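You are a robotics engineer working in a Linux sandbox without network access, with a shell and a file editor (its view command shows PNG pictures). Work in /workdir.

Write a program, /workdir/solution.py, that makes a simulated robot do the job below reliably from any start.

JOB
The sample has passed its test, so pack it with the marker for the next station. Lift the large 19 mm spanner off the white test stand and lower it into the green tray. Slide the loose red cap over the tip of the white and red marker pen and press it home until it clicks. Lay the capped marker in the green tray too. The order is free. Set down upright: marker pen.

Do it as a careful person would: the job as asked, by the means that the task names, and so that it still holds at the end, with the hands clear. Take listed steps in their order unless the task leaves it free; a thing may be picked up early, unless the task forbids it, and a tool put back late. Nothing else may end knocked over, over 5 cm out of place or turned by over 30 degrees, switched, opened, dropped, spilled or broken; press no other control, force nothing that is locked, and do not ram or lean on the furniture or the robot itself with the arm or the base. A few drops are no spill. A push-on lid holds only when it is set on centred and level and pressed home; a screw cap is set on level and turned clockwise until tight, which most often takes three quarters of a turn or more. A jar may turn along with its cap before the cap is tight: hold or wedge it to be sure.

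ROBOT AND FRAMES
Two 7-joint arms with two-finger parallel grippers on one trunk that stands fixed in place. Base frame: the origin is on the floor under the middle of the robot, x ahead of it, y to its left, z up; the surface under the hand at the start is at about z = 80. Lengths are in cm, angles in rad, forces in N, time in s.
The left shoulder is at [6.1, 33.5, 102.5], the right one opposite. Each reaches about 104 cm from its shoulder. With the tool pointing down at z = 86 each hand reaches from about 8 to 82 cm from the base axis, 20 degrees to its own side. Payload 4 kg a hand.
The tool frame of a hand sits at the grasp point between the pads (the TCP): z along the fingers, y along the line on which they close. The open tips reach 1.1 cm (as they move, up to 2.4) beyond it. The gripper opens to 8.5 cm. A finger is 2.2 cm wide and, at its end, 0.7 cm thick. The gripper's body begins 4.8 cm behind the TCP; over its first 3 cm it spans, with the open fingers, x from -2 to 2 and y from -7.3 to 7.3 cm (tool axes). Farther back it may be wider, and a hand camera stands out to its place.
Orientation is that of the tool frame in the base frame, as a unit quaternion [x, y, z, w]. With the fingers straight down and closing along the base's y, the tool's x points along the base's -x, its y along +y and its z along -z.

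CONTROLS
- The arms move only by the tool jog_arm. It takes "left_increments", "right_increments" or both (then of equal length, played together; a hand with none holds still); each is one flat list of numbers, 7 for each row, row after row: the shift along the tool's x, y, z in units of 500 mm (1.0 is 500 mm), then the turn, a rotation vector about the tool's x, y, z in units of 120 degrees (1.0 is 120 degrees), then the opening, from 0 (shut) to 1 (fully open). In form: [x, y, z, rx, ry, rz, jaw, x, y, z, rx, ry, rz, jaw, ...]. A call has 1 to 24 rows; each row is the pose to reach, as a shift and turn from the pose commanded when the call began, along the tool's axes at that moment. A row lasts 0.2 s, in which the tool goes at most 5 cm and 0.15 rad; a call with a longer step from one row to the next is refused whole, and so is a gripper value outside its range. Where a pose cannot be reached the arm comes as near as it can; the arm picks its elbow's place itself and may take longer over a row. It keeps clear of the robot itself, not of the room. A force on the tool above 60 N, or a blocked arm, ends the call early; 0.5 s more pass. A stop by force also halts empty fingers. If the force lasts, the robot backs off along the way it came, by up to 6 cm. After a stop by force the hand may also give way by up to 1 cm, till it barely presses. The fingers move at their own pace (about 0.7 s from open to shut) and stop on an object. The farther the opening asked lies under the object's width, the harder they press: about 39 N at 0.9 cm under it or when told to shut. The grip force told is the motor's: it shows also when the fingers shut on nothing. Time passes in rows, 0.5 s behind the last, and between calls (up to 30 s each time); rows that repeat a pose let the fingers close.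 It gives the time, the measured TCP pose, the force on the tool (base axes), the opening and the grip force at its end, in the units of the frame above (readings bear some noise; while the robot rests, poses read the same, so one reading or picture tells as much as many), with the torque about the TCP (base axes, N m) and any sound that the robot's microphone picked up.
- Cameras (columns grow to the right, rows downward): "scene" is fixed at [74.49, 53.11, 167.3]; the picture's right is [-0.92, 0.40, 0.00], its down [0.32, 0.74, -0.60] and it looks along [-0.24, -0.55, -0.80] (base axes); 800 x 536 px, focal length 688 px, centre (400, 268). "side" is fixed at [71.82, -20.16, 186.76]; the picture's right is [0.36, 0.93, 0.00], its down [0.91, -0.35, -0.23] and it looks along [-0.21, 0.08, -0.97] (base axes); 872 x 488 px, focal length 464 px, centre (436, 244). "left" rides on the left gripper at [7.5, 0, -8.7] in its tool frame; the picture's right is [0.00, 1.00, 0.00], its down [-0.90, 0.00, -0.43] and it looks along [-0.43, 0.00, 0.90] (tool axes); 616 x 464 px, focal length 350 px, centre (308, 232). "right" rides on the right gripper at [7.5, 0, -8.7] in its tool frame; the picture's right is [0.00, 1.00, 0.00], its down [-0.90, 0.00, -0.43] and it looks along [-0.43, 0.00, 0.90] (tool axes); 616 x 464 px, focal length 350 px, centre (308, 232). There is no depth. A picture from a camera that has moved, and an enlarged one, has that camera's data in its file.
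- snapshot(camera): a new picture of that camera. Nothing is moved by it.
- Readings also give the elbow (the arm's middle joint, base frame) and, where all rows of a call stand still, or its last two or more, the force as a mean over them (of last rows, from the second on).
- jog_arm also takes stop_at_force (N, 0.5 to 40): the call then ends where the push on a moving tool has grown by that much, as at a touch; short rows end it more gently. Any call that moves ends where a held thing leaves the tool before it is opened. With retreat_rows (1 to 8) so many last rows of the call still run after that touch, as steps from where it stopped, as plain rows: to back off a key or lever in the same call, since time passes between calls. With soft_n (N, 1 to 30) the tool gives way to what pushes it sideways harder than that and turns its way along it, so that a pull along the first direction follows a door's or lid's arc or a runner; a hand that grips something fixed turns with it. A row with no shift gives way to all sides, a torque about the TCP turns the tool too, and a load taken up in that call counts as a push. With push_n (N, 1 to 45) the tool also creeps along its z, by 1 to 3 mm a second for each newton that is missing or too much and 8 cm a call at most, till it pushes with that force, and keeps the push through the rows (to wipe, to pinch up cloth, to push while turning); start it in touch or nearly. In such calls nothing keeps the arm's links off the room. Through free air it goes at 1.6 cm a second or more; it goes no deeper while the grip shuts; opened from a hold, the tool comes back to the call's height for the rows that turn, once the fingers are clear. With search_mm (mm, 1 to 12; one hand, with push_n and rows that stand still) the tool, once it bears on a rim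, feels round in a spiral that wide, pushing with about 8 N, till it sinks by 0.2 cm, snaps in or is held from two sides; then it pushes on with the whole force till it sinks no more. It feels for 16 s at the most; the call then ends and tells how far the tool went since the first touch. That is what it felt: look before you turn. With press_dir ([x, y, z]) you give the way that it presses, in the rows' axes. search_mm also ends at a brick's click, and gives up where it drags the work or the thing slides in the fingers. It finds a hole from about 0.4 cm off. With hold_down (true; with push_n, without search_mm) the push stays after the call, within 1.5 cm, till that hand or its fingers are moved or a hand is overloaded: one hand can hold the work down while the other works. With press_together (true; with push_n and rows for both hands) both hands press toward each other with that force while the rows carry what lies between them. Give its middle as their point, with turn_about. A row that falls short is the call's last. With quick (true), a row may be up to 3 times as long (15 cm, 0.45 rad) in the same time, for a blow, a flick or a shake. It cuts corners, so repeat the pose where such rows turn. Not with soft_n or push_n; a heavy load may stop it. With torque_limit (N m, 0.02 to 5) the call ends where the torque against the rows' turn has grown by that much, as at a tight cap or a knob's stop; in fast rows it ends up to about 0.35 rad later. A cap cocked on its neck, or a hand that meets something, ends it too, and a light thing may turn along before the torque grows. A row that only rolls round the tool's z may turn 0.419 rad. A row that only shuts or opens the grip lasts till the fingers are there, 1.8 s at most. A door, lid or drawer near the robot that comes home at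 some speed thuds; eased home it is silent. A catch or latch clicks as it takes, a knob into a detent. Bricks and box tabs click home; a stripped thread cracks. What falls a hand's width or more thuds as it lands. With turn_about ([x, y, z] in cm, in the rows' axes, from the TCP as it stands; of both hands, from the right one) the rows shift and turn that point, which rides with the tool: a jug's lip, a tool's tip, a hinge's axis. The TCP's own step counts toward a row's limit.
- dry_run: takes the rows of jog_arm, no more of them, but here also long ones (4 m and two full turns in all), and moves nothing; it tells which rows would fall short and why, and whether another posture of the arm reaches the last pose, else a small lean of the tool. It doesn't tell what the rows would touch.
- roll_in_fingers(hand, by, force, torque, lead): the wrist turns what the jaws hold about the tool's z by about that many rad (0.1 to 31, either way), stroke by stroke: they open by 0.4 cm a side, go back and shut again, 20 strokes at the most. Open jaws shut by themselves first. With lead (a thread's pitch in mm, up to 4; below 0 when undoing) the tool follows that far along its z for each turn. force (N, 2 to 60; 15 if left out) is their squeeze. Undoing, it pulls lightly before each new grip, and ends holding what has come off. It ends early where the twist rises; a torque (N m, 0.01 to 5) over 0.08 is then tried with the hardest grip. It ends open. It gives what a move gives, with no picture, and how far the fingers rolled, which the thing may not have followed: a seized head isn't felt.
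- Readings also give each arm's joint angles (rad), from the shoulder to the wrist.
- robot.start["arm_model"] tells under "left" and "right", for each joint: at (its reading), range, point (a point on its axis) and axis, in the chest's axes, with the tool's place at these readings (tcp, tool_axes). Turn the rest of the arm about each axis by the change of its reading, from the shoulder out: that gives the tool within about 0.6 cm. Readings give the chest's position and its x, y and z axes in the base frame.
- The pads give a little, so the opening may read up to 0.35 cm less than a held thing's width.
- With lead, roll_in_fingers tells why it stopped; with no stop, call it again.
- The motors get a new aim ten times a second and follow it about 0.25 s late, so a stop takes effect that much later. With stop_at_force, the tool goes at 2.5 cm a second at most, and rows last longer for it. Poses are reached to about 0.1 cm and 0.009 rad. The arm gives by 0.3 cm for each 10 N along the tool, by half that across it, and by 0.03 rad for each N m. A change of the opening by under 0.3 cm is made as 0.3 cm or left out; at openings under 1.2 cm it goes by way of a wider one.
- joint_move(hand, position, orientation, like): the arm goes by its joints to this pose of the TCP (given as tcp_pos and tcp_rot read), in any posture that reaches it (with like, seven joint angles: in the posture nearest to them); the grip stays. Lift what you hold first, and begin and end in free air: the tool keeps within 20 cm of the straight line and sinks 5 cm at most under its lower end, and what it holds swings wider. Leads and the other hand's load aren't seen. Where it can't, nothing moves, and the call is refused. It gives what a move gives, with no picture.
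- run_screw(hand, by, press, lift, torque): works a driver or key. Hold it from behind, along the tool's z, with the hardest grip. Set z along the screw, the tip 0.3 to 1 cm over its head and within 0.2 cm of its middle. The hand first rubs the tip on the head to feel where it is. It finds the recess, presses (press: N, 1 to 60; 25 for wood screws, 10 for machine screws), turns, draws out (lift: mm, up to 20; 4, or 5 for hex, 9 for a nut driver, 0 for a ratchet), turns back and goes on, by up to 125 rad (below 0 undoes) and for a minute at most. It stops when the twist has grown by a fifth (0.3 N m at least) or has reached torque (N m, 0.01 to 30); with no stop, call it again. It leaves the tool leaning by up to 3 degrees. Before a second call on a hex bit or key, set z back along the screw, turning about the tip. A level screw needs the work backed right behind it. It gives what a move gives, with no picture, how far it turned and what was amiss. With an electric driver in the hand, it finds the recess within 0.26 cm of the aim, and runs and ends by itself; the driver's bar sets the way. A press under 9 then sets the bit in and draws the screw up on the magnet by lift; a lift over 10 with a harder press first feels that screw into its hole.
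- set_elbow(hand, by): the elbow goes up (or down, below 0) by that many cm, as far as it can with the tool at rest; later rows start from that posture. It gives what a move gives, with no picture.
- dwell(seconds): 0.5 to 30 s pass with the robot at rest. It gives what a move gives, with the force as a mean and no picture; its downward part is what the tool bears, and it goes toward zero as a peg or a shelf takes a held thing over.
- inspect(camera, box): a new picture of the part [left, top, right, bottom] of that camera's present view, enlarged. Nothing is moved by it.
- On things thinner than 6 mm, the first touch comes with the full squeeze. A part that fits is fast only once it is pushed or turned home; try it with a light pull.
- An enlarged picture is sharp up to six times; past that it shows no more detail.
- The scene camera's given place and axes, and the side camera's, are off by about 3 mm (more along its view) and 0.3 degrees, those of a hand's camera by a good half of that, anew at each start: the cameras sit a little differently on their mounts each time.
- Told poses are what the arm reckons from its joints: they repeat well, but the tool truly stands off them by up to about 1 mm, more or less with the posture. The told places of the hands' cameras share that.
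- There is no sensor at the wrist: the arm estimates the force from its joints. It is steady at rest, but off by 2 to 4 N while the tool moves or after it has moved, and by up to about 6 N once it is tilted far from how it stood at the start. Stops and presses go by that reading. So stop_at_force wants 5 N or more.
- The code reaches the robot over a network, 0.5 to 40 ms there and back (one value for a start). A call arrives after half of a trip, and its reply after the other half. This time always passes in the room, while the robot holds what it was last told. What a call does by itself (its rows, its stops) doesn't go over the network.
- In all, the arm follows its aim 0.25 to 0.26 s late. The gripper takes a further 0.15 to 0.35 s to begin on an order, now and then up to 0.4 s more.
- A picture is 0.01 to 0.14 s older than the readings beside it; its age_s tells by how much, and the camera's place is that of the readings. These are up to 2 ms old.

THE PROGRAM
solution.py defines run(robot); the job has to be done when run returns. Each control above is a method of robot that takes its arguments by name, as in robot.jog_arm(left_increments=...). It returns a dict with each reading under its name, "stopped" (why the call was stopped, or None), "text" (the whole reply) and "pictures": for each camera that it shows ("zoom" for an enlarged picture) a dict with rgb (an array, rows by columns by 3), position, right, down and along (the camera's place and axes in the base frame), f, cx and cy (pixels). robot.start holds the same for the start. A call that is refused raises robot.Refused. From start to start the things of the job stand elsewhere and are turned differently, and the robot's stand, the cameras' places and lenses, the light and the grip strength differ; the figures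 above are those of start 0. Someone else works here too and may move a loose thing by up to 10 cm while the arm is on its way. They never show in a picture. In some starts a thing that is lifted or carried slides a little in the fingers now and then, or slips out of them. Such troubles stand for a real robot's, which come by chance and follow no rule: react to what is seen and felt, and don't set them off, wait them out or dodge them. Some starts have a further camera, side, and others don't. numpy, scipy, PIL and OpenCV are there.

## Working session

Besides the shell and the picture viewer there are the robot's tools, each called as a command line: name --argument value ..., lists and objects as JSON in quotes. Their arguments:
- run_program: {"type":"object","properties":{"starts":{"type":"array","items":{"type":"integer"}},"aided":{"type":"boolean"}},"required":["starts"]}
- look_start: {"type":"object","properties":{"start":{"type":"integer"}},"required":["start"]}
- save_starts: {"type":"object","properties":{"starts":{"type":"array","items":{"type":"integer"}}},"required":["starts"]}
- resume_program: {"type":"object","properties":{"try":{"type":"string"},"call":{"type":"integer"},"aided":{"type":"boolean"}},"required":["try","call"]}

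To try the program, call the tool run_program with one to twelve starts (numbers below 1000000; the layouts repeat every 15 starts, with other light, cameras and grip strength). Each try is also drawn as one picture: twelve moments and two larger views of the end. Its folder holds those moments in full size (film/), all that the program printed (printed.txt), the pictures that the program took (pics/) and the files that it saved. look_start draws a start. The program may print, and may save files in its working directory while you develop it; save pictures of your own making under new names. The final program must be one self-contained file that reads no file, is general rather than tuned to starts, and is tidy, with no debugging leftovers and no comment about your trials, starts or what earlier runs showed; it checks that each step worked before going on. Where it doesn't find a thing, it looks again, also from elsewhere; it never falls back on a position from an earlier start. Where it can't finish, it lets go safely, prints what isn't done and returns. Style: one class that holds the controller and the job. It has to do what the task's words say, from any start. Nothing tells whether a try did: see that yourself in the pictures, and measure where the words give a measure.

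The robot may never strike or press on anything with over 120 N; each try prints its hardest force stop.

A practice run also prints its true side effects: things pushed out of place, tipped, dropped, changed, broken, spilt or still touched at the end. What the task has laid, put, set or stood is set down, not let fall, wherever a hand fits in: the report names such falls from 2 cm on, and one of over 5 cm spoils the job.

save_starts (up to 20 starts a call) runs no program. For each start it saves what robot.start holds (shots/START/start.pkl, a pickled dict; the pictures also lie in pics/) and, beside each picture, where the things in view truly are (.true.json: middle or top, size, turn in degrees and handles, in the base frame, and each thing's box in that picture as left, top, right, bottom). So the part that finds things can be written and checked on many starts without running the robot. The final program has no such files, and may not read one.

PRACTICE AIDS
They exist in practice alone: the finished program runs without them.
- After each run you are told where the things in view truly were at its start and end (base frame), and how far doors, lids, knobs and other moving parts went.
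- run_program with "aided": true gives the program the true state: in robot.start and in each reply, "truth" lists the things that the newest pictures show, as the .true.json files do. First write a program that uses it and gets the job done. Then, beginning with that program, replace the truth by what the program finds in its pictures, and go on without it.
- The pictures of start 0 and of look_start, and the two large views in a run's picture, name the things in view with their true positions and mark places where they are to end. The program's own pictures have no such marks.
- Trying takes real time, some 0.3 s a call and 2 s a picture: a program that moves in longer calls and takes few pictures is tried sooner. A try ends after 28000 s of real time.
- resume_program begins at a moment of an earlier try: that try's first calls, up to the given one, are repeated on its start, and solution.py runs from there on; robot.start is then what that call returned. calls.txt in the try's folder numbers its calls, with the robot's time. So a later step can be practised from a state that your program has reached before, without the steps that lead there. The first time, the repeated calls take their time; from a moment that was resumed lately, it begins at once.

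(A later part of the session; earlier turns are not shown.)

View /workdir/runs/048_start406/film.png

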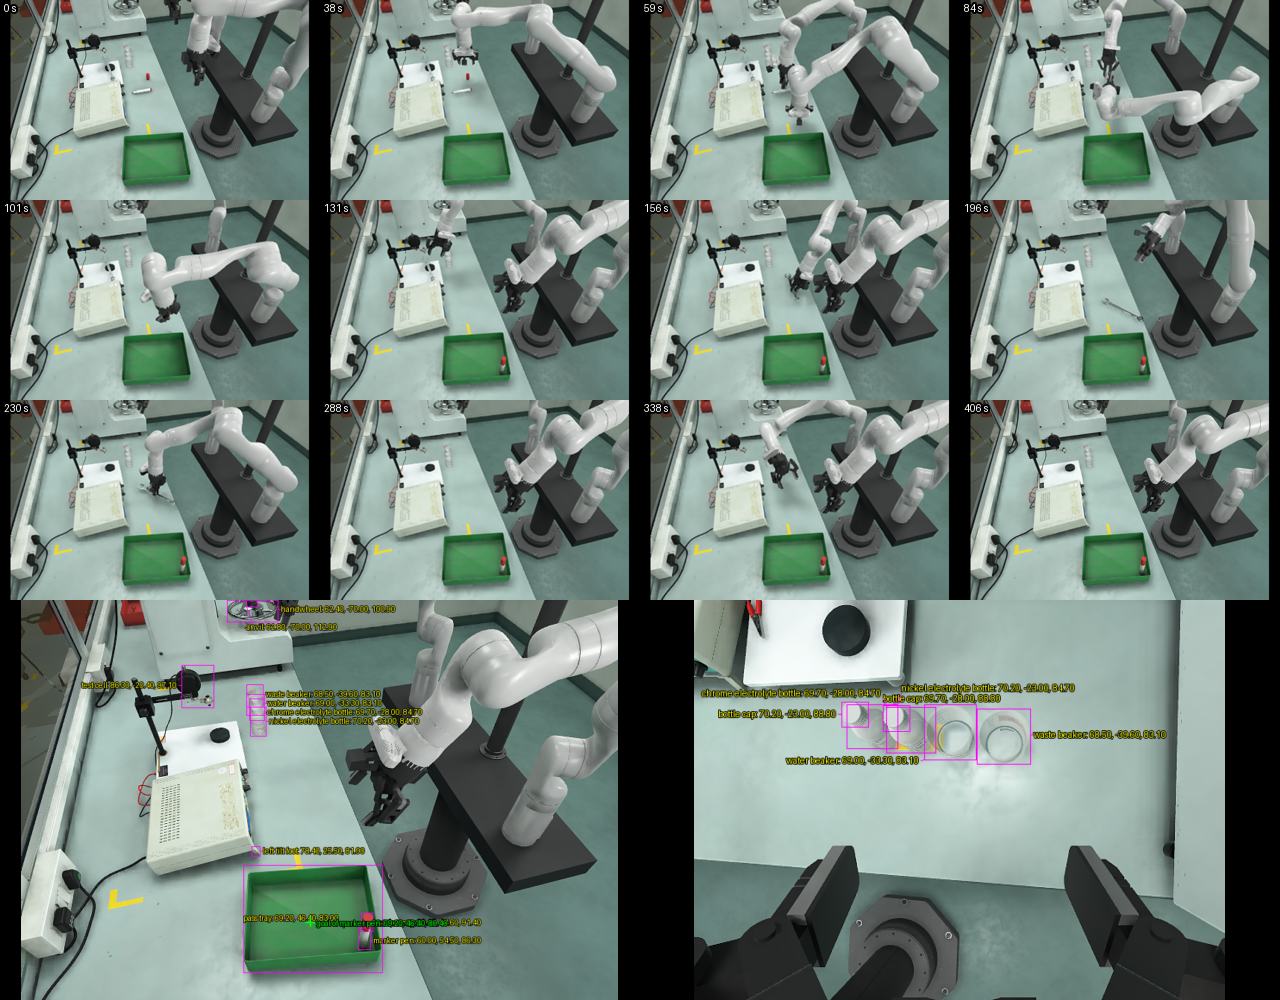

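```bash
cd /workdir; sed -n 120,200p runs/048_start406/calls.txt | tr '\n' ';'; echo; ls runs/048_start406 runs/048_start406/film; ls runs/048_start406/pics | grep png | tr '\n' ' '
```

```text
120 189.0 s jog_arm;121 189.1 s snapshot;122 189.2 s dry_run;123 193.1 s jog_arm;124 193.2 s snapshot;125 196.1 s dry_run;126 199.5 s jog_arm;127 199.5 s snapshot;128 201.5 s jog_arm;129 201.5 s snapshot;130 203.6 s jog_arm;131 203.8 s dry_run;132 205.5 s jog_arm;133 205.6 s snapshot;134 206.4 s jog_arm;135 206.5 s dry_run;136 208.7 s jog_arm;137 208.7 s snapshot;138 208.8 s dry_run;139 210.9 s jog_arm;140 211.0 s snapshot;141 211.1 s dry_run;142 214.9 s jog_arm;143 214.9 s snapshot;144 217.5 s dry_run;145 221.2 s jog_arm;146 221.2 s snapshot;147 223.2 s jog_arm;148 223.2 s snapshot;149 224.1 s jog_arm;150 226.4 s jog_arm;151 227.1 s jog_arm;152 228.4 s jog_arm;153 230.0 s jog_arm;154 232.5 s dry_run;155 237.4 s jog_arm;156 238.1 s jog_arm;157 238.2 s dry_run;158 240.5 s jog_arm;159 240.5 s snapshot;160 240.7 s dry_run;161 242.8 s jog_arm;162 242.9 s snapshot;163 243.0 s dry_run;164 246.8 s jog_arm;165 246.8 s snapshot;166 249.0 s dry_run;167 250.9 s jog_arm;168 251.1 s dry_run;169 255.6 s jog_arm;170 255.6 s snapshot;171 255.8 s dry_run;172 257.6 s jog_arm;173 257.6 s snapshot;174 257.8 s dry_run;175 257.8 s dry_run;176 257.8 s dry_run;177 257.9 s dry_run;178 257.9 s dry_run;179 262.8 s jog_arm;180 262.8 s snapshot;181 264.9 s dry_run;182 267.6 s jog_arm;183 267.6 s snapshot;184 267.7 s dry_run;185 270.5 s jog_arm;186 270.5 s snapshot;187 270.6 s dry_run;188 274.3 s jog_arm;189 274.4 s snapshot;190 274.5 s dry_run;191 277.2 s jog_arm;192 277.2 s snapshot;193 287.5 s dry_run;194 289.3 s jog_arm;195 289.3 s snapshot;196 289.4 s dry_run;197 292.9 s jog_arm;198 292.9 s snapshot;199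 293.1 s dry_run;200 295.2 s jog_arm;
runs/048_start406:
calls.txt
film
film.png
pics
printed.txt
solution.py

runs/048_start406/film:
00_0s.png
01_38s.png
02_59s.png
03_84s.png
04_101s.png
05_131s.png
06_156s.png
07_196s.png
08_230s.png
09_288s.png
10_338s.png
11_406s.png
000_left.png 000_right.png 000_scene.png 000_side.png 005_left.png 008_left.png 013_right.png 016_right.png 017_scene.png 018_side.png 022_left.png 024_left.png 036_right.png 039_right.png 049_right.png 054_right.png 055_left.png 057_right.png 058_left.png 067_left.png 079_left.png 080_right.png 090_left.png 091_right.png 097_right.png 099_right.png 106_right.png 111_zoom.png 112_right.png 127_left.png 129_left.png 141_left.png 144_left.png 147_left.png 151_left.png 153_left.png 157_left.png 162_left.png 165_left.png 168_left.png 172_left.png 174_left.png 186_left.png 190_left.png 193_left.png 198_right.png 202_right.png 209_right.png 212_left.png 216_left.png 219_right.png 222_right.png 226_left.png 229_left.png 232_left.png 235_left.png 238_right.png 242_right.png 245_right.png 248_right.png 251_left.png 255_left.png 258_left.png 263_right.png 267_right.png 274_right.png 277_left.png 280_left.png 283_right.png 287_right.png 290_left.png 293_left.png 296_left.png 299_left.png 303_right.png 306_right.png 309_right.png 312_right.png 316_zoom.png 319_zoom.png 322_zoom.png 325_zoom.png 
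```

```bash
cd /workdir; sed -n 1,520p src/b_job.py
```

```text
class Packer:
    """The controller and the job. A step that doesn't work out raises RuntimeError."""

    def __init__(self, robot):
        self.robot = robot
        self.now = robot.start
        self.opening = {hand: min(self.now[hand + "_width"], OPEN) for hand in SIDE}
        self.shoulder = {
            hand: self.now["chest position"]
            + np.dot(self.now["arm_model"][hand]["point"][1], self.now["chest axes"]) for hand in SIDE}
        self.first_pictures = {name: prepared(p) for name, p in self.now["pictures"].items()}
        self.first_tools = {hand: self.tool(hand) for hand in SIDE}
        self.held = dict.fromkeys(SIDE)     # hand -> the name of what it holds
        self.grip = {}                      # hand -> that thing's pose in the tool's frame
        self.rests = {}                     # name -> pose, of the things whose place is known
        self.lost = {}                      # name -> where it was last, of the others
        self.missing = []                   # a name for each search that was in vain
        self.set_down = set()               # what was set down by hand, rather than let fall
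        self.failed = []                    # poses, of tools and things, that didn't work out
        self.capped = False
        self.clicked = False
        self.face_down = False              # whether the spanner was last seen upside down
        self.pad = None                     # the top of the test stand's pad
        self.bare = None                    # map of the bare bench
        self.front = None                   # x of its front edge
        self.field = None                   # distances to the things that stand on it

    # ---- Moving ----

    def tool(self, hand):
        turn = Rotation.from_quat(self.now[hand + "_tcp_rot"]).as_rotvec()
        return pose(self.now[hand + "_tcp_pos"], turn)

    def held_pose(self, hand):
        return self.tool(hand) @ self.grip[hand]

    def load(self, hand, tools):
        """Points of the held thing, for each pose of the tool."""
        return carried(tools @ self.grip[hand], thing_balls(self.held[hand])[:, :3])

    def rows(self, hand, path):
        steps = inv(self.tool(hand)) @ np.array(path)
        turns = Rotation.from_matrix(steps[:, :3, :3]).as_rotvec()
        for before, turn in zip(turns, turns[1:]):
            if norm(turn - before) > np.pi:     # keep counting past a half turn
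                turn -= 2 * np.pi * unit(turn)
        jaws = np.full((len(steps), 1), self.opening[hand] / OPEN)
        rows = np.hstack([steps[:, :3, 3] / 50, turns / np.radians(120), jaws])
        return {hand + "_increments": rows.ravel().tolist()}

    def jog(self, hand, path, **options):
        """Play a path, a pose a row. Returns why it was stopped, if it was."""
        for first in range(0, len(path), 22):
            rows = path[first:first + 22]
            self.now = self.robot.jog_arm(**self.rows(hand, rows), **options)
            heard = "".join(self.now["text"].split("heard")[1:])
            self.clicked |= "snap" in heard or "click" in heard
            self.check_holds()
            if self.now["stopped"]:
                return self.now["stopped"]
            distance, angle = gap_between(self.tool(hand), rows[-1])
            if "out of reach" in self.now["text"] and (distance > 0.7 or angle > 3):
                return "out of reach"
        return None

    def check_holds(self):
        for hand, name in self.held.items():
            if name and self.now[hand + "_width"] < 0.8:
                self.held[hand] = None
                self.lost[name] = self.held_pose(hand)[:3, 3]
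                raise RuntimeError(f"the {name} slipped out of the {hand} hand")

    def follow(self, hand, path):
        """Play a path; if it is stopped, come a little way back along it."""
        passed = np.vstack([[self.tool(hand)], path])
        trouble = self.jog(hand, path)
        if trouble:
            reached = np.argmin(np.add(*gap_between(self.tool(hand), passed)))
            self.jog(hand, self.line(hand, self.tool(hand), passed[max(reached - 3, 0)], 1.2))
            raise RuntimeError(f"the {hand} arm didn't get there ({trouble})")

    def posture(self, hand, tools):
        """With the elbow up: the arm's stretch, the wrist's bend, roll and lift, the upper arm's lean."""
        arm = backed(tools, HAND)[..., :3, 3] - self.shoulder[hand]
        stretch, line = norm(arm, axis=-1, keepdims=True), unit(arm)
        cosine = np.clip((FOREARM ** 2 + stretch ** 2 - UPPER_ARM ** 2) / (2 * FOREARM * stretch), -1, 1)
        up, sine = unit(Z - line * line[..., 2:]), np.sqrt(1 - cosine ** 2)
        forearm = line * cosine - up * sine
        x, y, z = np.einsum("...ji,...j->i...", tools[..., :3, :3], forearm)
        lift = (tools[..., :3, 2] * (line * sine + up * cosine)).sum(axis=-1)
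        lean = ((arm - FOREARM * forearm) * unit(line * (1, 1, 0))).sum(axis=-1) / UPPER_ARM
        return stretch[..., 0], np.arccos(np.clip(z, -1, 1)), -SIDE[hand] * np.arctan2(y, x), lift, lean

    def strain(self, hand, tools):
        """A cost that grows toward the limits of the arm, and as its wrist comes near the bench."""
        stretch, bend, roll, lift, lean = self.posture(hand, tools)
        excess = [(stretch - 66) / 7, (40 - stretch) / 5, (bend - 1.75) / 0.3, (0.45 - bend) / 0.25,
                  (abs(roll) - 1.6) / 1.5, (abs(roll) - 2.3) / 0.35, (lift - 0.3) / 0.2, (0.3 - lean) / 0.2,
                  (BENCH + 15 - backed(tools, HAND)[..., 2, 3]) / 3]
        beyond = (stretch > 71.8) | (bend > 2.0) | (abs(roll) > 2.85)
        return (np.maximum(excess, 0) ** 2).sum(axis=0) + BARRED * beyond

    def line(self, hand, start, end, pace):
        """Poses along a straight line; the hand rolls the way round that its wrist allows."""
        lean = swing(start[:3, 2], end[:3, 2])
        rest = inv(pose(turn=lean) @ start) @ end
        short = np.arctan2(rest[1, 0], rest[0, 0])
        unturned = gap_between(start, self.tool(hand))[1] < 5
        wrist = self.now[hand + "_joint angles"][6] if unturned else self.posture(hand, start)[2]
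        paths = []
        for roll in (short, short - np.copysign(2 * np.pi, short)):
            turn = np.hypot(norm(lean), roll)
            count = max(norm(end[:3, 3] - start[:3, 3]) / pace, turn / min(pace / 20, 0.125))
            shares = np.linspace(0, 1, int(count) + 2)[1:, None]
            paths.append(pose(turn=shares * lean) @ start @ pose(turn=shares * roll * Z))
            paths[-1][:, :3, 3] = start[:3, 3] + shares * (end - start)[:3, 3]
            if abs(roll) < 0.3 or abs(np.unwrap([wrist, *self.posture(hand, paths[-1])[2]])[-1]) < np.pi + 0.01:
                return paths[-1]
        return paths[0]

    def move(self, hand, goal, pace=1.2):
        self.follow(hand, self.line(hand, self.tool(hand), goal, pace))

    def feel(self, hand, goal, pace=0.5):
        """Move straight toward the goal until something is touched. Returns the way left."""
        for _ in range(3):
            start = self.tool(hand)
            if not self.jog(hand, self.line(hand, start, goal, pace), stop_at_force=6):
                return 0.0
            rest = gap_between(self.tool(hand), goal)[0]
            if rest < 1 or gap_between(start, self.tool(hand))[0] < 0.6:
                break
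        return rest

    def set_opening(self, hand, opening):
        self.opening[hand] = opening
        self.jog(hand, [self.tool(hand)])

    # ---- Keeping clear ----

    def tray_depth(self, points):
        """How far inside the tray's inner walls points are, seen from above."""
        if "tray" not in self.rests:
            return np.full(points.shape[:-1], -99.0)
        local = carried(inv(self.rests["tray"]), points)
        return (TRAY[:2] - TRAY_WALL - abs(local[..., :2])).min(axis=-1)

    def room(self, points):
        """The distance from points to what stands fixed on the bench."""
        if self.field is None:
            return np.full(points.shape[:-1], 99.0)
        cells = np.moveaxis(points - (*AREA[0], BENCH + 0.5), -1, 0)
        room = ndimage.map_coordinates(self.field, cells, order=1, mode="nearest")
        return np.maximum(room, self.tray_depth(points) + 1)

    def loose_balls(self, without=None):
        return [moved(thing, thing_balls(name))
                for name, thing in self.rests.items() if name in LYING and name != without]

    def balls(self, hand, opening=None):
        """The hand and what it holds as balls in the tool's frame."""
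        balls = hand_balls(opening or max(self.opening[hand], self.now[hand + "_width"]))
        if self.held[hand]:
            balls = np.vstack([balls, moved(self.grip[hand], thing_balls(self.held[hand]))])
        return balls

    def clearance(self, points, without=None, others=()):
        """The distance from points to all that is on the bench, but for one thing, and to other balls."""
        wall = np.hypot(abs(self.tray_depth(points) + TRAY_WALL / 2) - TRAY_WALL / 2,
                        np.maximum(points[..., 2] - BENCH - TRAY[2], 0))
        room = np.min([wall, self.room(points), points[..., 1] - RIGHTMOST], axis=0)
        others = [*others, *self.loose_balls(without)]
        if self.pad is not None:
            others.append(STAND + (*self.pad, 0))
        for balls in others:
            gaps = cdist(points.reshape(-1, 3), balls[:, :3]) - balls[:, 3]
            room = np.minimum(room, gaps.min(axis=1).reshape(room.shape))
        return room

    def crowding(self, hand, tools, opening=None, target=None, low=False, alone=False):
        """By how much the hand at each pose lacks its margin to the things round it.

        The target is not kept clear of, nor is the other arm if alone; low lets the hand
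        come down to the bench.
        """
        balls, mate = self.balls(hand, opening), OTHER[hand]
        points = carried(tools, balls[:, :3])
        wrist = backed(self.tool(mate), HAND)[:3, 3]
        arm = [moved(self.tool(mate), self.balls(mate)) + (0, 0, 0, 1),
               np.linspace((*wrist, 8), (*self.now[mate + "_elbow"], 8), 5)]
        room = np.minimum(self.clearance(points, target, () if alone else arm),
                          points[..., 2] - BENCH + low * MARGIN)
        return np.maximum(MARGIN - (room - balls[:, 3]).min(axis=-1), 0)

    def ways(self, hand, goal):
        """Paths up, over and down to the goal; they may swerve, and turn and raise a long load on the way."""
        def through(*poses):
            return np.vstack([self.line(hand, a, b, pace) for a, b in zip(poses, poses[1:])])

        start = self.tool(hand)
        pace = 2.0 if self.held[hand] else 3.2
        twists, arches = ((0, 20, -20, 40, -40), (0, 6)) if self.held[hand] == "spanner" else ([0], [0])
        for rise in (0, 2, 4, 6, 8, 11, 14, 18, 23):
            height = min(start[2, 3], goal[2, 3]) + rise
            first, last = (raised(end, max(height - end[2, 3], 0)) for end in (start, goal))
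            up, over, down = through(start, first), through(first, last), through(last, goal)
            yield np.vstack([up, over, down])
            thirds = over[[len(over) // 4, len(over) * 2 // 3]]
            aside = np.cross((last - first)[:3, 3], Z)
            for swerve, twist, arch in product((0, 0.12, -0.12, 0.25, -0.25), twists, arches):
                if (swerve or twist or arch) and len(over) > 3:
                    bends = turned(Z, twist) @ thirds
                    bends[:, :3, 3] = thirds[:, :3, 3] + swerve * aside + arch * Z
                    yield np.vstack([up, through(first, *bends, last), down])
            if not self.held[hand] and rise in (0, 11):
                yield np.vstack([up, through(first, self.home(hand), goal)])

    def hazard(self, hand, path):
        """A cost for carrying a load high, near the bench's edge or over things it could sag or fall on."""
        load = self.load(hand, path)
        below = load * (1, 1, 0) + (BENCH + 8) * Z
        over_things = np.maximum(8 - self.room(below).min(axis=1), 1.5 * self.near("pen", below, 4))
        by_edge = np.maximum(self.front + 8 - load[..., 0].mean(axis=1), 0)
        costs = 0.04 * np.maximum(over_things, 0) ** 2 + 0.05 * by_edge
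        if self.held[hand] == "spanner":
            sagged = load - norm(load - carried(path, PINCH[None]), axis=-1, keepdims=True) / 4 * Z
            room = np.minimum(self.clearance(sagged), sagged[..., 2] - self.ground(load))
            costs += 0.3 * np.maximum(1.5 - room.min(axis=1), 0) ** 2
        return 0.15 * load[..., 2].max() + costs.sum()

    def home(self, hand):
        return pose((50, 26 * SIDE[hand], BENCH + 30)) @ turned(X, 180)

    def route(self, hand, goal, onward=(), careful=True):
        """The best path to the goal that the arm can follow; careful ones touch nothing."""
        ends = np.array([self.tool(hand), goal])
        at_ends = self.crowding(hand, ends)
        options = []
        for path in self.ways(hand, goal):
            places = path[:, :3, 3]
            crowding = self.crowding(hand, path)
            allowed = ((cdist(places, ends[:, :3, 3]) < 8) * at_ends).max(axis=1) + 0.2
            if careful and (crowding > np.maximum(allowed, MARGIN - 0.3)).any():
                continue
            cost = (3 * (crowding ** 2).sum() + 3 * (self.strain(hand, path) >= BARRED).sum()
                    + 0.03 * norm(np.diff(places, axis=0), axis=1).sum())
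            if self.held[hand]:
                cost += self.hazard(hand, path)
            options.append((cost, path))
        options.sort(key=lambda option: option[0])
        for _, path in options[:2] + options[4:12:6]:
            picks = np.unique(np.linspace(0, len(path) - 1, 23).round().astype(int))
            if "short" not in self.robot.dry_run(**self.rows(hand, [*path[picks], *onward]))["text"]:
                return path
        return None

    def untwist(self, hand):
        """Take a twisted arm high over the bench and into a plain posture. Returns whether it moved."""
        joints = abs(np.array(self.now[hand + "_joint angles"]))
        if joints[[0, 2, 4, 6]].max() < (1.8 if self.held[hand] else 0.8):
            return False
        home, tool = self.home(hand), self.tool(hand)
        shift = (home - tool)[:3, 3]
        for aloft in (pose(shift) @ tool, raised(tool, max(shift[2], 0))):
            path = self.route(hand, aloft)
            if path is not None:
                self.follow(hand, path)
                with suppress(self.robot.Refused):
                    self.now = self.robot.joint_move(
                        hand=hand, position=home[:3, 3].tolist(), like=PLAIN_POSTURE,
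                        orientation=Rotation.from_matrix(home[:3, :3]).as_quat().tolist())
                self.check_holds()
                return True
        return False

    def go(self, hand, goal):
        path = self.route(hand, goal)
        if path is None and self.untwist(hand):
            path = self.route(hand, goal)
        if path is None and not self.held[hand]:
            path = self.route(hand, goal, careful=False)
        if path is None:
            raise RuntimeError(f"the {hand} hand has no free way")
        self.follow(hand, path)

    def misgiving(self, tools):
        """A cost for being like poses that didn't work out."""
        gaps = [gap_between(failed, tools) for failed in self.failed]
        return sum(4 * np.exp(-(distance / 2) ** 2 - (angle / 15) ** 2) for distance, angle in gaps)

    def approach(self, hand, tools, standoffs, costs, **clearance):
        """Go to the standoff of the best of these poses. Returns its index, or None if none is good."""
        distance, angle = gap_between(self.tool(hand), standoffs)
        costs = (costs + self.strain(hand, tools) + self.strain(hand, standoffs) / 3
                 + self.misgiving(tools) + distance / 200 + angle / 400)
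        best = np.argsort(costs)[:1500]
        for share, weight in ((0, 2), (0.3, 1), (0.6, 1), (1, 1)):
            passing = tools[best] + share * (standoffs[best] - tools[best])
            costs[best] += weight * self.crowding(hand, passing, low=True, **clearance) ** 2
        best = best[np.argsort(costs[best])]
        best = best[costs[best] <= BEARABLE]
        best = [best[rank] for rank in (0, 1, 4, 12, 30, 70) if rank < len(best)]
        for last_try in (False, True):
            for index in best:
                path = self.route(hand, standoffs[index], [tools[index]])
                if path is not None:
                    self.follow(hand, path)
                    return index
            if last_try or not (best and self.untwist(hand)):
                return None

    def make_way(self, hand, point):
        """Take a hand out of the way of the other one, which is to work at the point."""
        if not self.held[hand]:
            self.park(hand)
        elif SIDE[hand] * (self.tool(hand)[1, 3] - point[1]) < 17:
            ahead, aside, up = np.array(list(product((7, 11, 15), (19, 23, 28), (6, 9, 13, 19)))).T
            tools = np.tile(self.tool(hand), (len(up), 1, 1))
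            tools[:, :3, 3] = np.column_stack([self.front + ahead, point[1] + SIDE[hand] * aside, BENCH + up])
            self.approach(hand, tools, tools, up / 6 + abs(ahead - 12) / 8 + abs(aside - 23) / 8)

    # ---- Looking ----

    def camera(self, hand):
        """The present place and lens of a hand's camera."""
        first = self.first_pictures[hand]
        change = self.tool(hand) @ inv(self.first_tools[hand])
        return dict(first, position=carried(change, first["position"][None])[0],
                    axes=change[:3, :3] @ first["axes"])

    def snapshot(self, camera):
        return prepared(self.robot.snapshot(camera=camera)["pictures"][camera])

    def look(self, point, radius, hands=SIDE):
        """Pictures of the point's surroundings from each hand's camera that has it in view."""
        pictures = []
        for hand in hands:
            camera = self.camera(hand)
            if not in_view(camera, point):
                continue
            size, pixel = camera["rgb"].shape[1::-1], project(camera, point)
            half = radius * camera["f"] / norm(point - camera["position"])
            if half > size[1] / 2.5:
                pictures.append(self.snapshot(hand))
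            else:
                box = np.clip([pixel - half, pixel + half], 0, size).astype(int).ravel().tolist()
                pictures.append(prepared(self.robot.inspect(camera=hand, box=box)["pictures"]["zoom"]))
        return pictures

    def aiming(self, hand, eye, target):
        """The tool's pose at which its camera looks from the eye at the target."""
        along = unit(np.subtract(target, eye))
        right = unit(np.cross(along, Z + unit((eye - self.shoulder[hand]) * (1, 1, 0))))
        first = self.first_pictures[hand]
        wanted, known = pose(eye), pose(first["position"])
        wanted[:3, :3] = np.column_stack([right, np.cross(along, right), along])
        known[:3, :3] = first["axes"]
        return wanted @ inv(known) @ self.first_tools[hand]

    def take_post(self, hand, eye, target):
        """Bring an empty hand's camera to a lookout given for the left side."""
        mirror = (1, SIDE[hand], 1)
        goal = self.aiming(hand, np.multiply(eye, mirror), np.multiply((*target, BENCH), mirror))
        if gap_between(self.tool(hand), goal)[0] > 1:
            self.opening[hand] = OPEN
            self.go(hand, goal)

    def park(self, hand):
        if not self.held[hand]:
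            self.take_post(hand, *PARKING)

    def watch(self, hand, point, distances=(33, 42, 52, 62), leans=(10, 22, 35, 50), sides=range(0, 360, 30),
              unlike=()):
        """Point an empty hand's camera at the point: near, steeply, in clear sight, unlike these pictures."""
        distance, lean, side = np.array(list(product(distances, leans, sides))).T
        eyes = point + distance[:, None] * (turned(Z, side) @ turned(Y, lean))[:, :3, 2]
        tools = np.array([self.aiming(hand, eye, point) for eye in eyes])
        crossed = np.maximum(24 - SIDE[hand] * (eyes[:, 1] - self.tool(OTHER[hand])[1, 3]), 0)
        sights = point + unit(eyes - point)[:, None] * np.arange(3, 15, 0.5)[:, None]
        costs = distance / 20 + lean / 40 + crossed / 3 + 5 * (self.clearance(sights).min(axis=1) < 0.6)
        for picture in unlike:
            costs += np.maximum(0.5 - norm(unit(eyes - point) - unit(picture["position"] - point), axis=1), 0) * 30
        self.opening[hand] = OPEN
        return self.approach(hand, tools, tools, costs) is not None

    def sweep(self, posts):
        """Pictures from the empty hands at each of these lookouts and from their parking places."""
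        pictures = []
        for hand in SIDE:
            if not self.held[hand]:
                for eye, target in (*posts, PARKING):
                    self.attempt(self.take_post, hand, eye, target)
                    pictures.append(self.snapshot(hand))
        return pictures

    def ground(self, points):
        """The height of the highest known surface below each point."""
        depth = self.tray_depth(points)
        level = BENCH + TRAY_FLOOR * (depth > 0)
        off = 0 if self.pad is None else norm((points - self.pad)[..., :2], axis=-1)
        for top, over in ((PLATE_TOP, off < 12), (PAD_TOP, off < PAD_RADIUS + 1.3),
                          (BENCH + TRAY[2], abs(depth + TRAY_WALL / 2) < 0.8)):
            level[over & (points[..., 2] > top - 0.5)] = top
        return level

    def covered(self, points):
        """Which points lie on the bench under something."""
        return (self.room(points) < 0) & (points[..., 2] < BENCH + 2.5)

    def can_rest(self, name, poses):
        """At which poses the thing is on the bench, not inside anything and, if tilted, borne by something."""
        points = carried(poses, thing_balls(name)[:, :3])
        buried = self.room(points) < -0.3
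        in_plate = (self.room(points * (1, 1, 0)) < -1.2) & (abs(points[..., 2] - PLATE_TOP + 1) < 0.8)
        aloft = points[..., 2] > points[..., 2].min(axis=1, keepdims=True) + 0.7
        touching = (self.clearance(points, name) < 2.2) | (points[..., 2] - self.ground(points) < 0.9)
        borne = (aloft & touching).any(axis=1) & (buried.mean(axis=1) < 0.3) & (in_plate.sum(axis=1) < 2)
        on_bench = (poses[:, 0, 3] > self.front - 2) | (self.tray_depth(poses[:, :3, 3]) > 0)
        return on_bench & np.where(propped(poses), borne, buried.mean(axis=1) < 0.7)

    def refined(self, name, guess, pictures):
        """The resting pose near a guess that fits the pictures best, and how well it does."""
        if name == "tray":
            found = fit(name, guess, pictures, (2.5, 2.5, 0, 0, 0, 8), 2.0)
            return found, match(name, found[None], pictures, 0.5)[0]
        points = carried(guess, thing_balls(name)[:, :3])
        low = points[points[:, 2].argmin()]
        height = self.ground(low[None] if abs(guess[2, 0]) > 0.01 else points).max() + LYING[name]
        guess = raised(guess, height - low[2])
        frame = pose((*low[:2], height) if propped(guess) else guess[:3, 3],
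                     np.arctan2(-guess[0, 1], guess[1, 1]) * Z)
        spread = (0.4, 0.4, 0, 0, 4 * propped(guess), 0 if stands(guess) else 8 if name == "cap" else 3)
        found = fit(name, guess, pictures, spread, frame=frame, covered=self.covered)
        score = match(name, found[None], pictures, 0.15, covered=self.covered)[0]
        if propped(guess):
            rise = np.sign(guess[2, 0]) * found[2, 0] * np.ptp(thing_balls(name)[:, 0])
            score *= 0.85 * (rise > 1.2 and self.can_rest(name, found[None])[0])
        return found, score

    def candidates(self, name, pictures, area):
        """The few most likely poses, each unlike the others, of the thing in the area.

        As heights are unknown, a small thing must be wholly in view, and mostly in two pictures.
        """
        poses = np.array(guesses(name, pictures, area)).reshape(-1, 4, 4)
        if name != "tray":
            views = sum(in_view(picture, carried(poses, thing_balls(name)[:, :3])) for picture in pictures)
            poses = poses[(views > 0).all(axis=1) & ((views > 1).mean(axis=1) > 0.4)]
            poses = poses[~propped(poses) if self.field is None else self.can_rest(name, poses)]
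        slack = 2.0 if name == "tray" else 0.35
        scores = [match(name, poses[i:i + 2000], pictures, slack, covered=self.covered)
                  for i in range(0, len(poses), 2000)]
        poses = poses[np.argsort(-np.concatenate([[], *scores]))]
        chosen = []
        for rest in (poses[~propped(poses)], poses[propped(poses)]):
            for _ in range(4):
                if len(rest):
                    chosen.append(rest[0])
                    distance, angle = gap_between(rest[0], rest)
                    rest = rest[(distance > 1.2) | (angle > 12)]
        return chosen

    def search(self, name, pictures, area=AREA):
        """Note where the pictures show the thing at rest: where it was, or else in the area.

        Returns whether they do.
        """
        def likelihood(found):
            unseen = self.covered(carried(found[0], OUTLINES[name][0])).mean()
            return found[1] * (1.3 - unseen) / (8 + self.misgiving(found[0]))

        best, score, known = None, 0, self.rests.pop(name, None)
        if known is not None:
            self.lost[name] = known[:3, 3]
            if pictures:
                best, score = self.refined(name, known, pictures)
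        if len(pictures) > (name != "tray") and score < 1.4 * SEEN[name]:
            fits = [self.refined(name, guess, pictures) for guess in self.candidates(name, pictures, area)]
            other, other_score = max(fits, key=likelihood, default=(None, 0))
            if score < max(SEEN[name], 0.75 * other_score):
                best, score = other, other_score
        if score >= SEEN[name]:
            self.rests[name] = best
        return name in self.rests

    def look_for(self, name, pictures=None):
        """Search round the place where the thing was last. Returns whether it is there."""
        point = self.rests[name][:3, 3] if name in self.rests else self.lost[name]
        area = point[:2] + np.array([[-25], [25]])
        return self.search(name, pictures or self.look(point, 20), area)

    def find(self, name):
        """Make sure that the thing's place is known, looking from elsewhere if need be."""
        if name in self.rests:
            return
        if name in self.lost:
            point = self.lost[name] = np.append(self.lost[name][:2], BENCH + 2)
            for hand in sorted(SIDE, key=lambda hand: -SIDE[hand] * point[1]):
                if not self.held[hand]:
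                    if name != "tray":
                        self.make_way(OTHER[hand], point)
                    pictures = []
                    while len(pictures) < 3 and self.watch(hand, point, (38, 46, 56), unlike=pictures):
                        pictures.append(self.snapshot(hand))
                    if self.look_for(name, pictures):
                        return
        for posts in (POSTS[:1], POSTS[1:]):
            if self.search(name, self.sweep(posts)):
                return
        self.missing.append(name)
        raise RuntimeError(f"the {name} wasn't found")

    def find_mouth(self, hand):
        """Look along the lying cap to tell its open end from its closed one."""
        cap = self.rests["cap"]
        heading = np.degrees(np.arctan2(cap[1, 0], cap[0, 0]))
        sides = heading + np.add.outer((0, 180), (0, -15, 15, -30, 30)).ravel()
        if not self.watch(hand, cap[:3, 3], (22, 28, 36, 46), (45, 55), sides):
```

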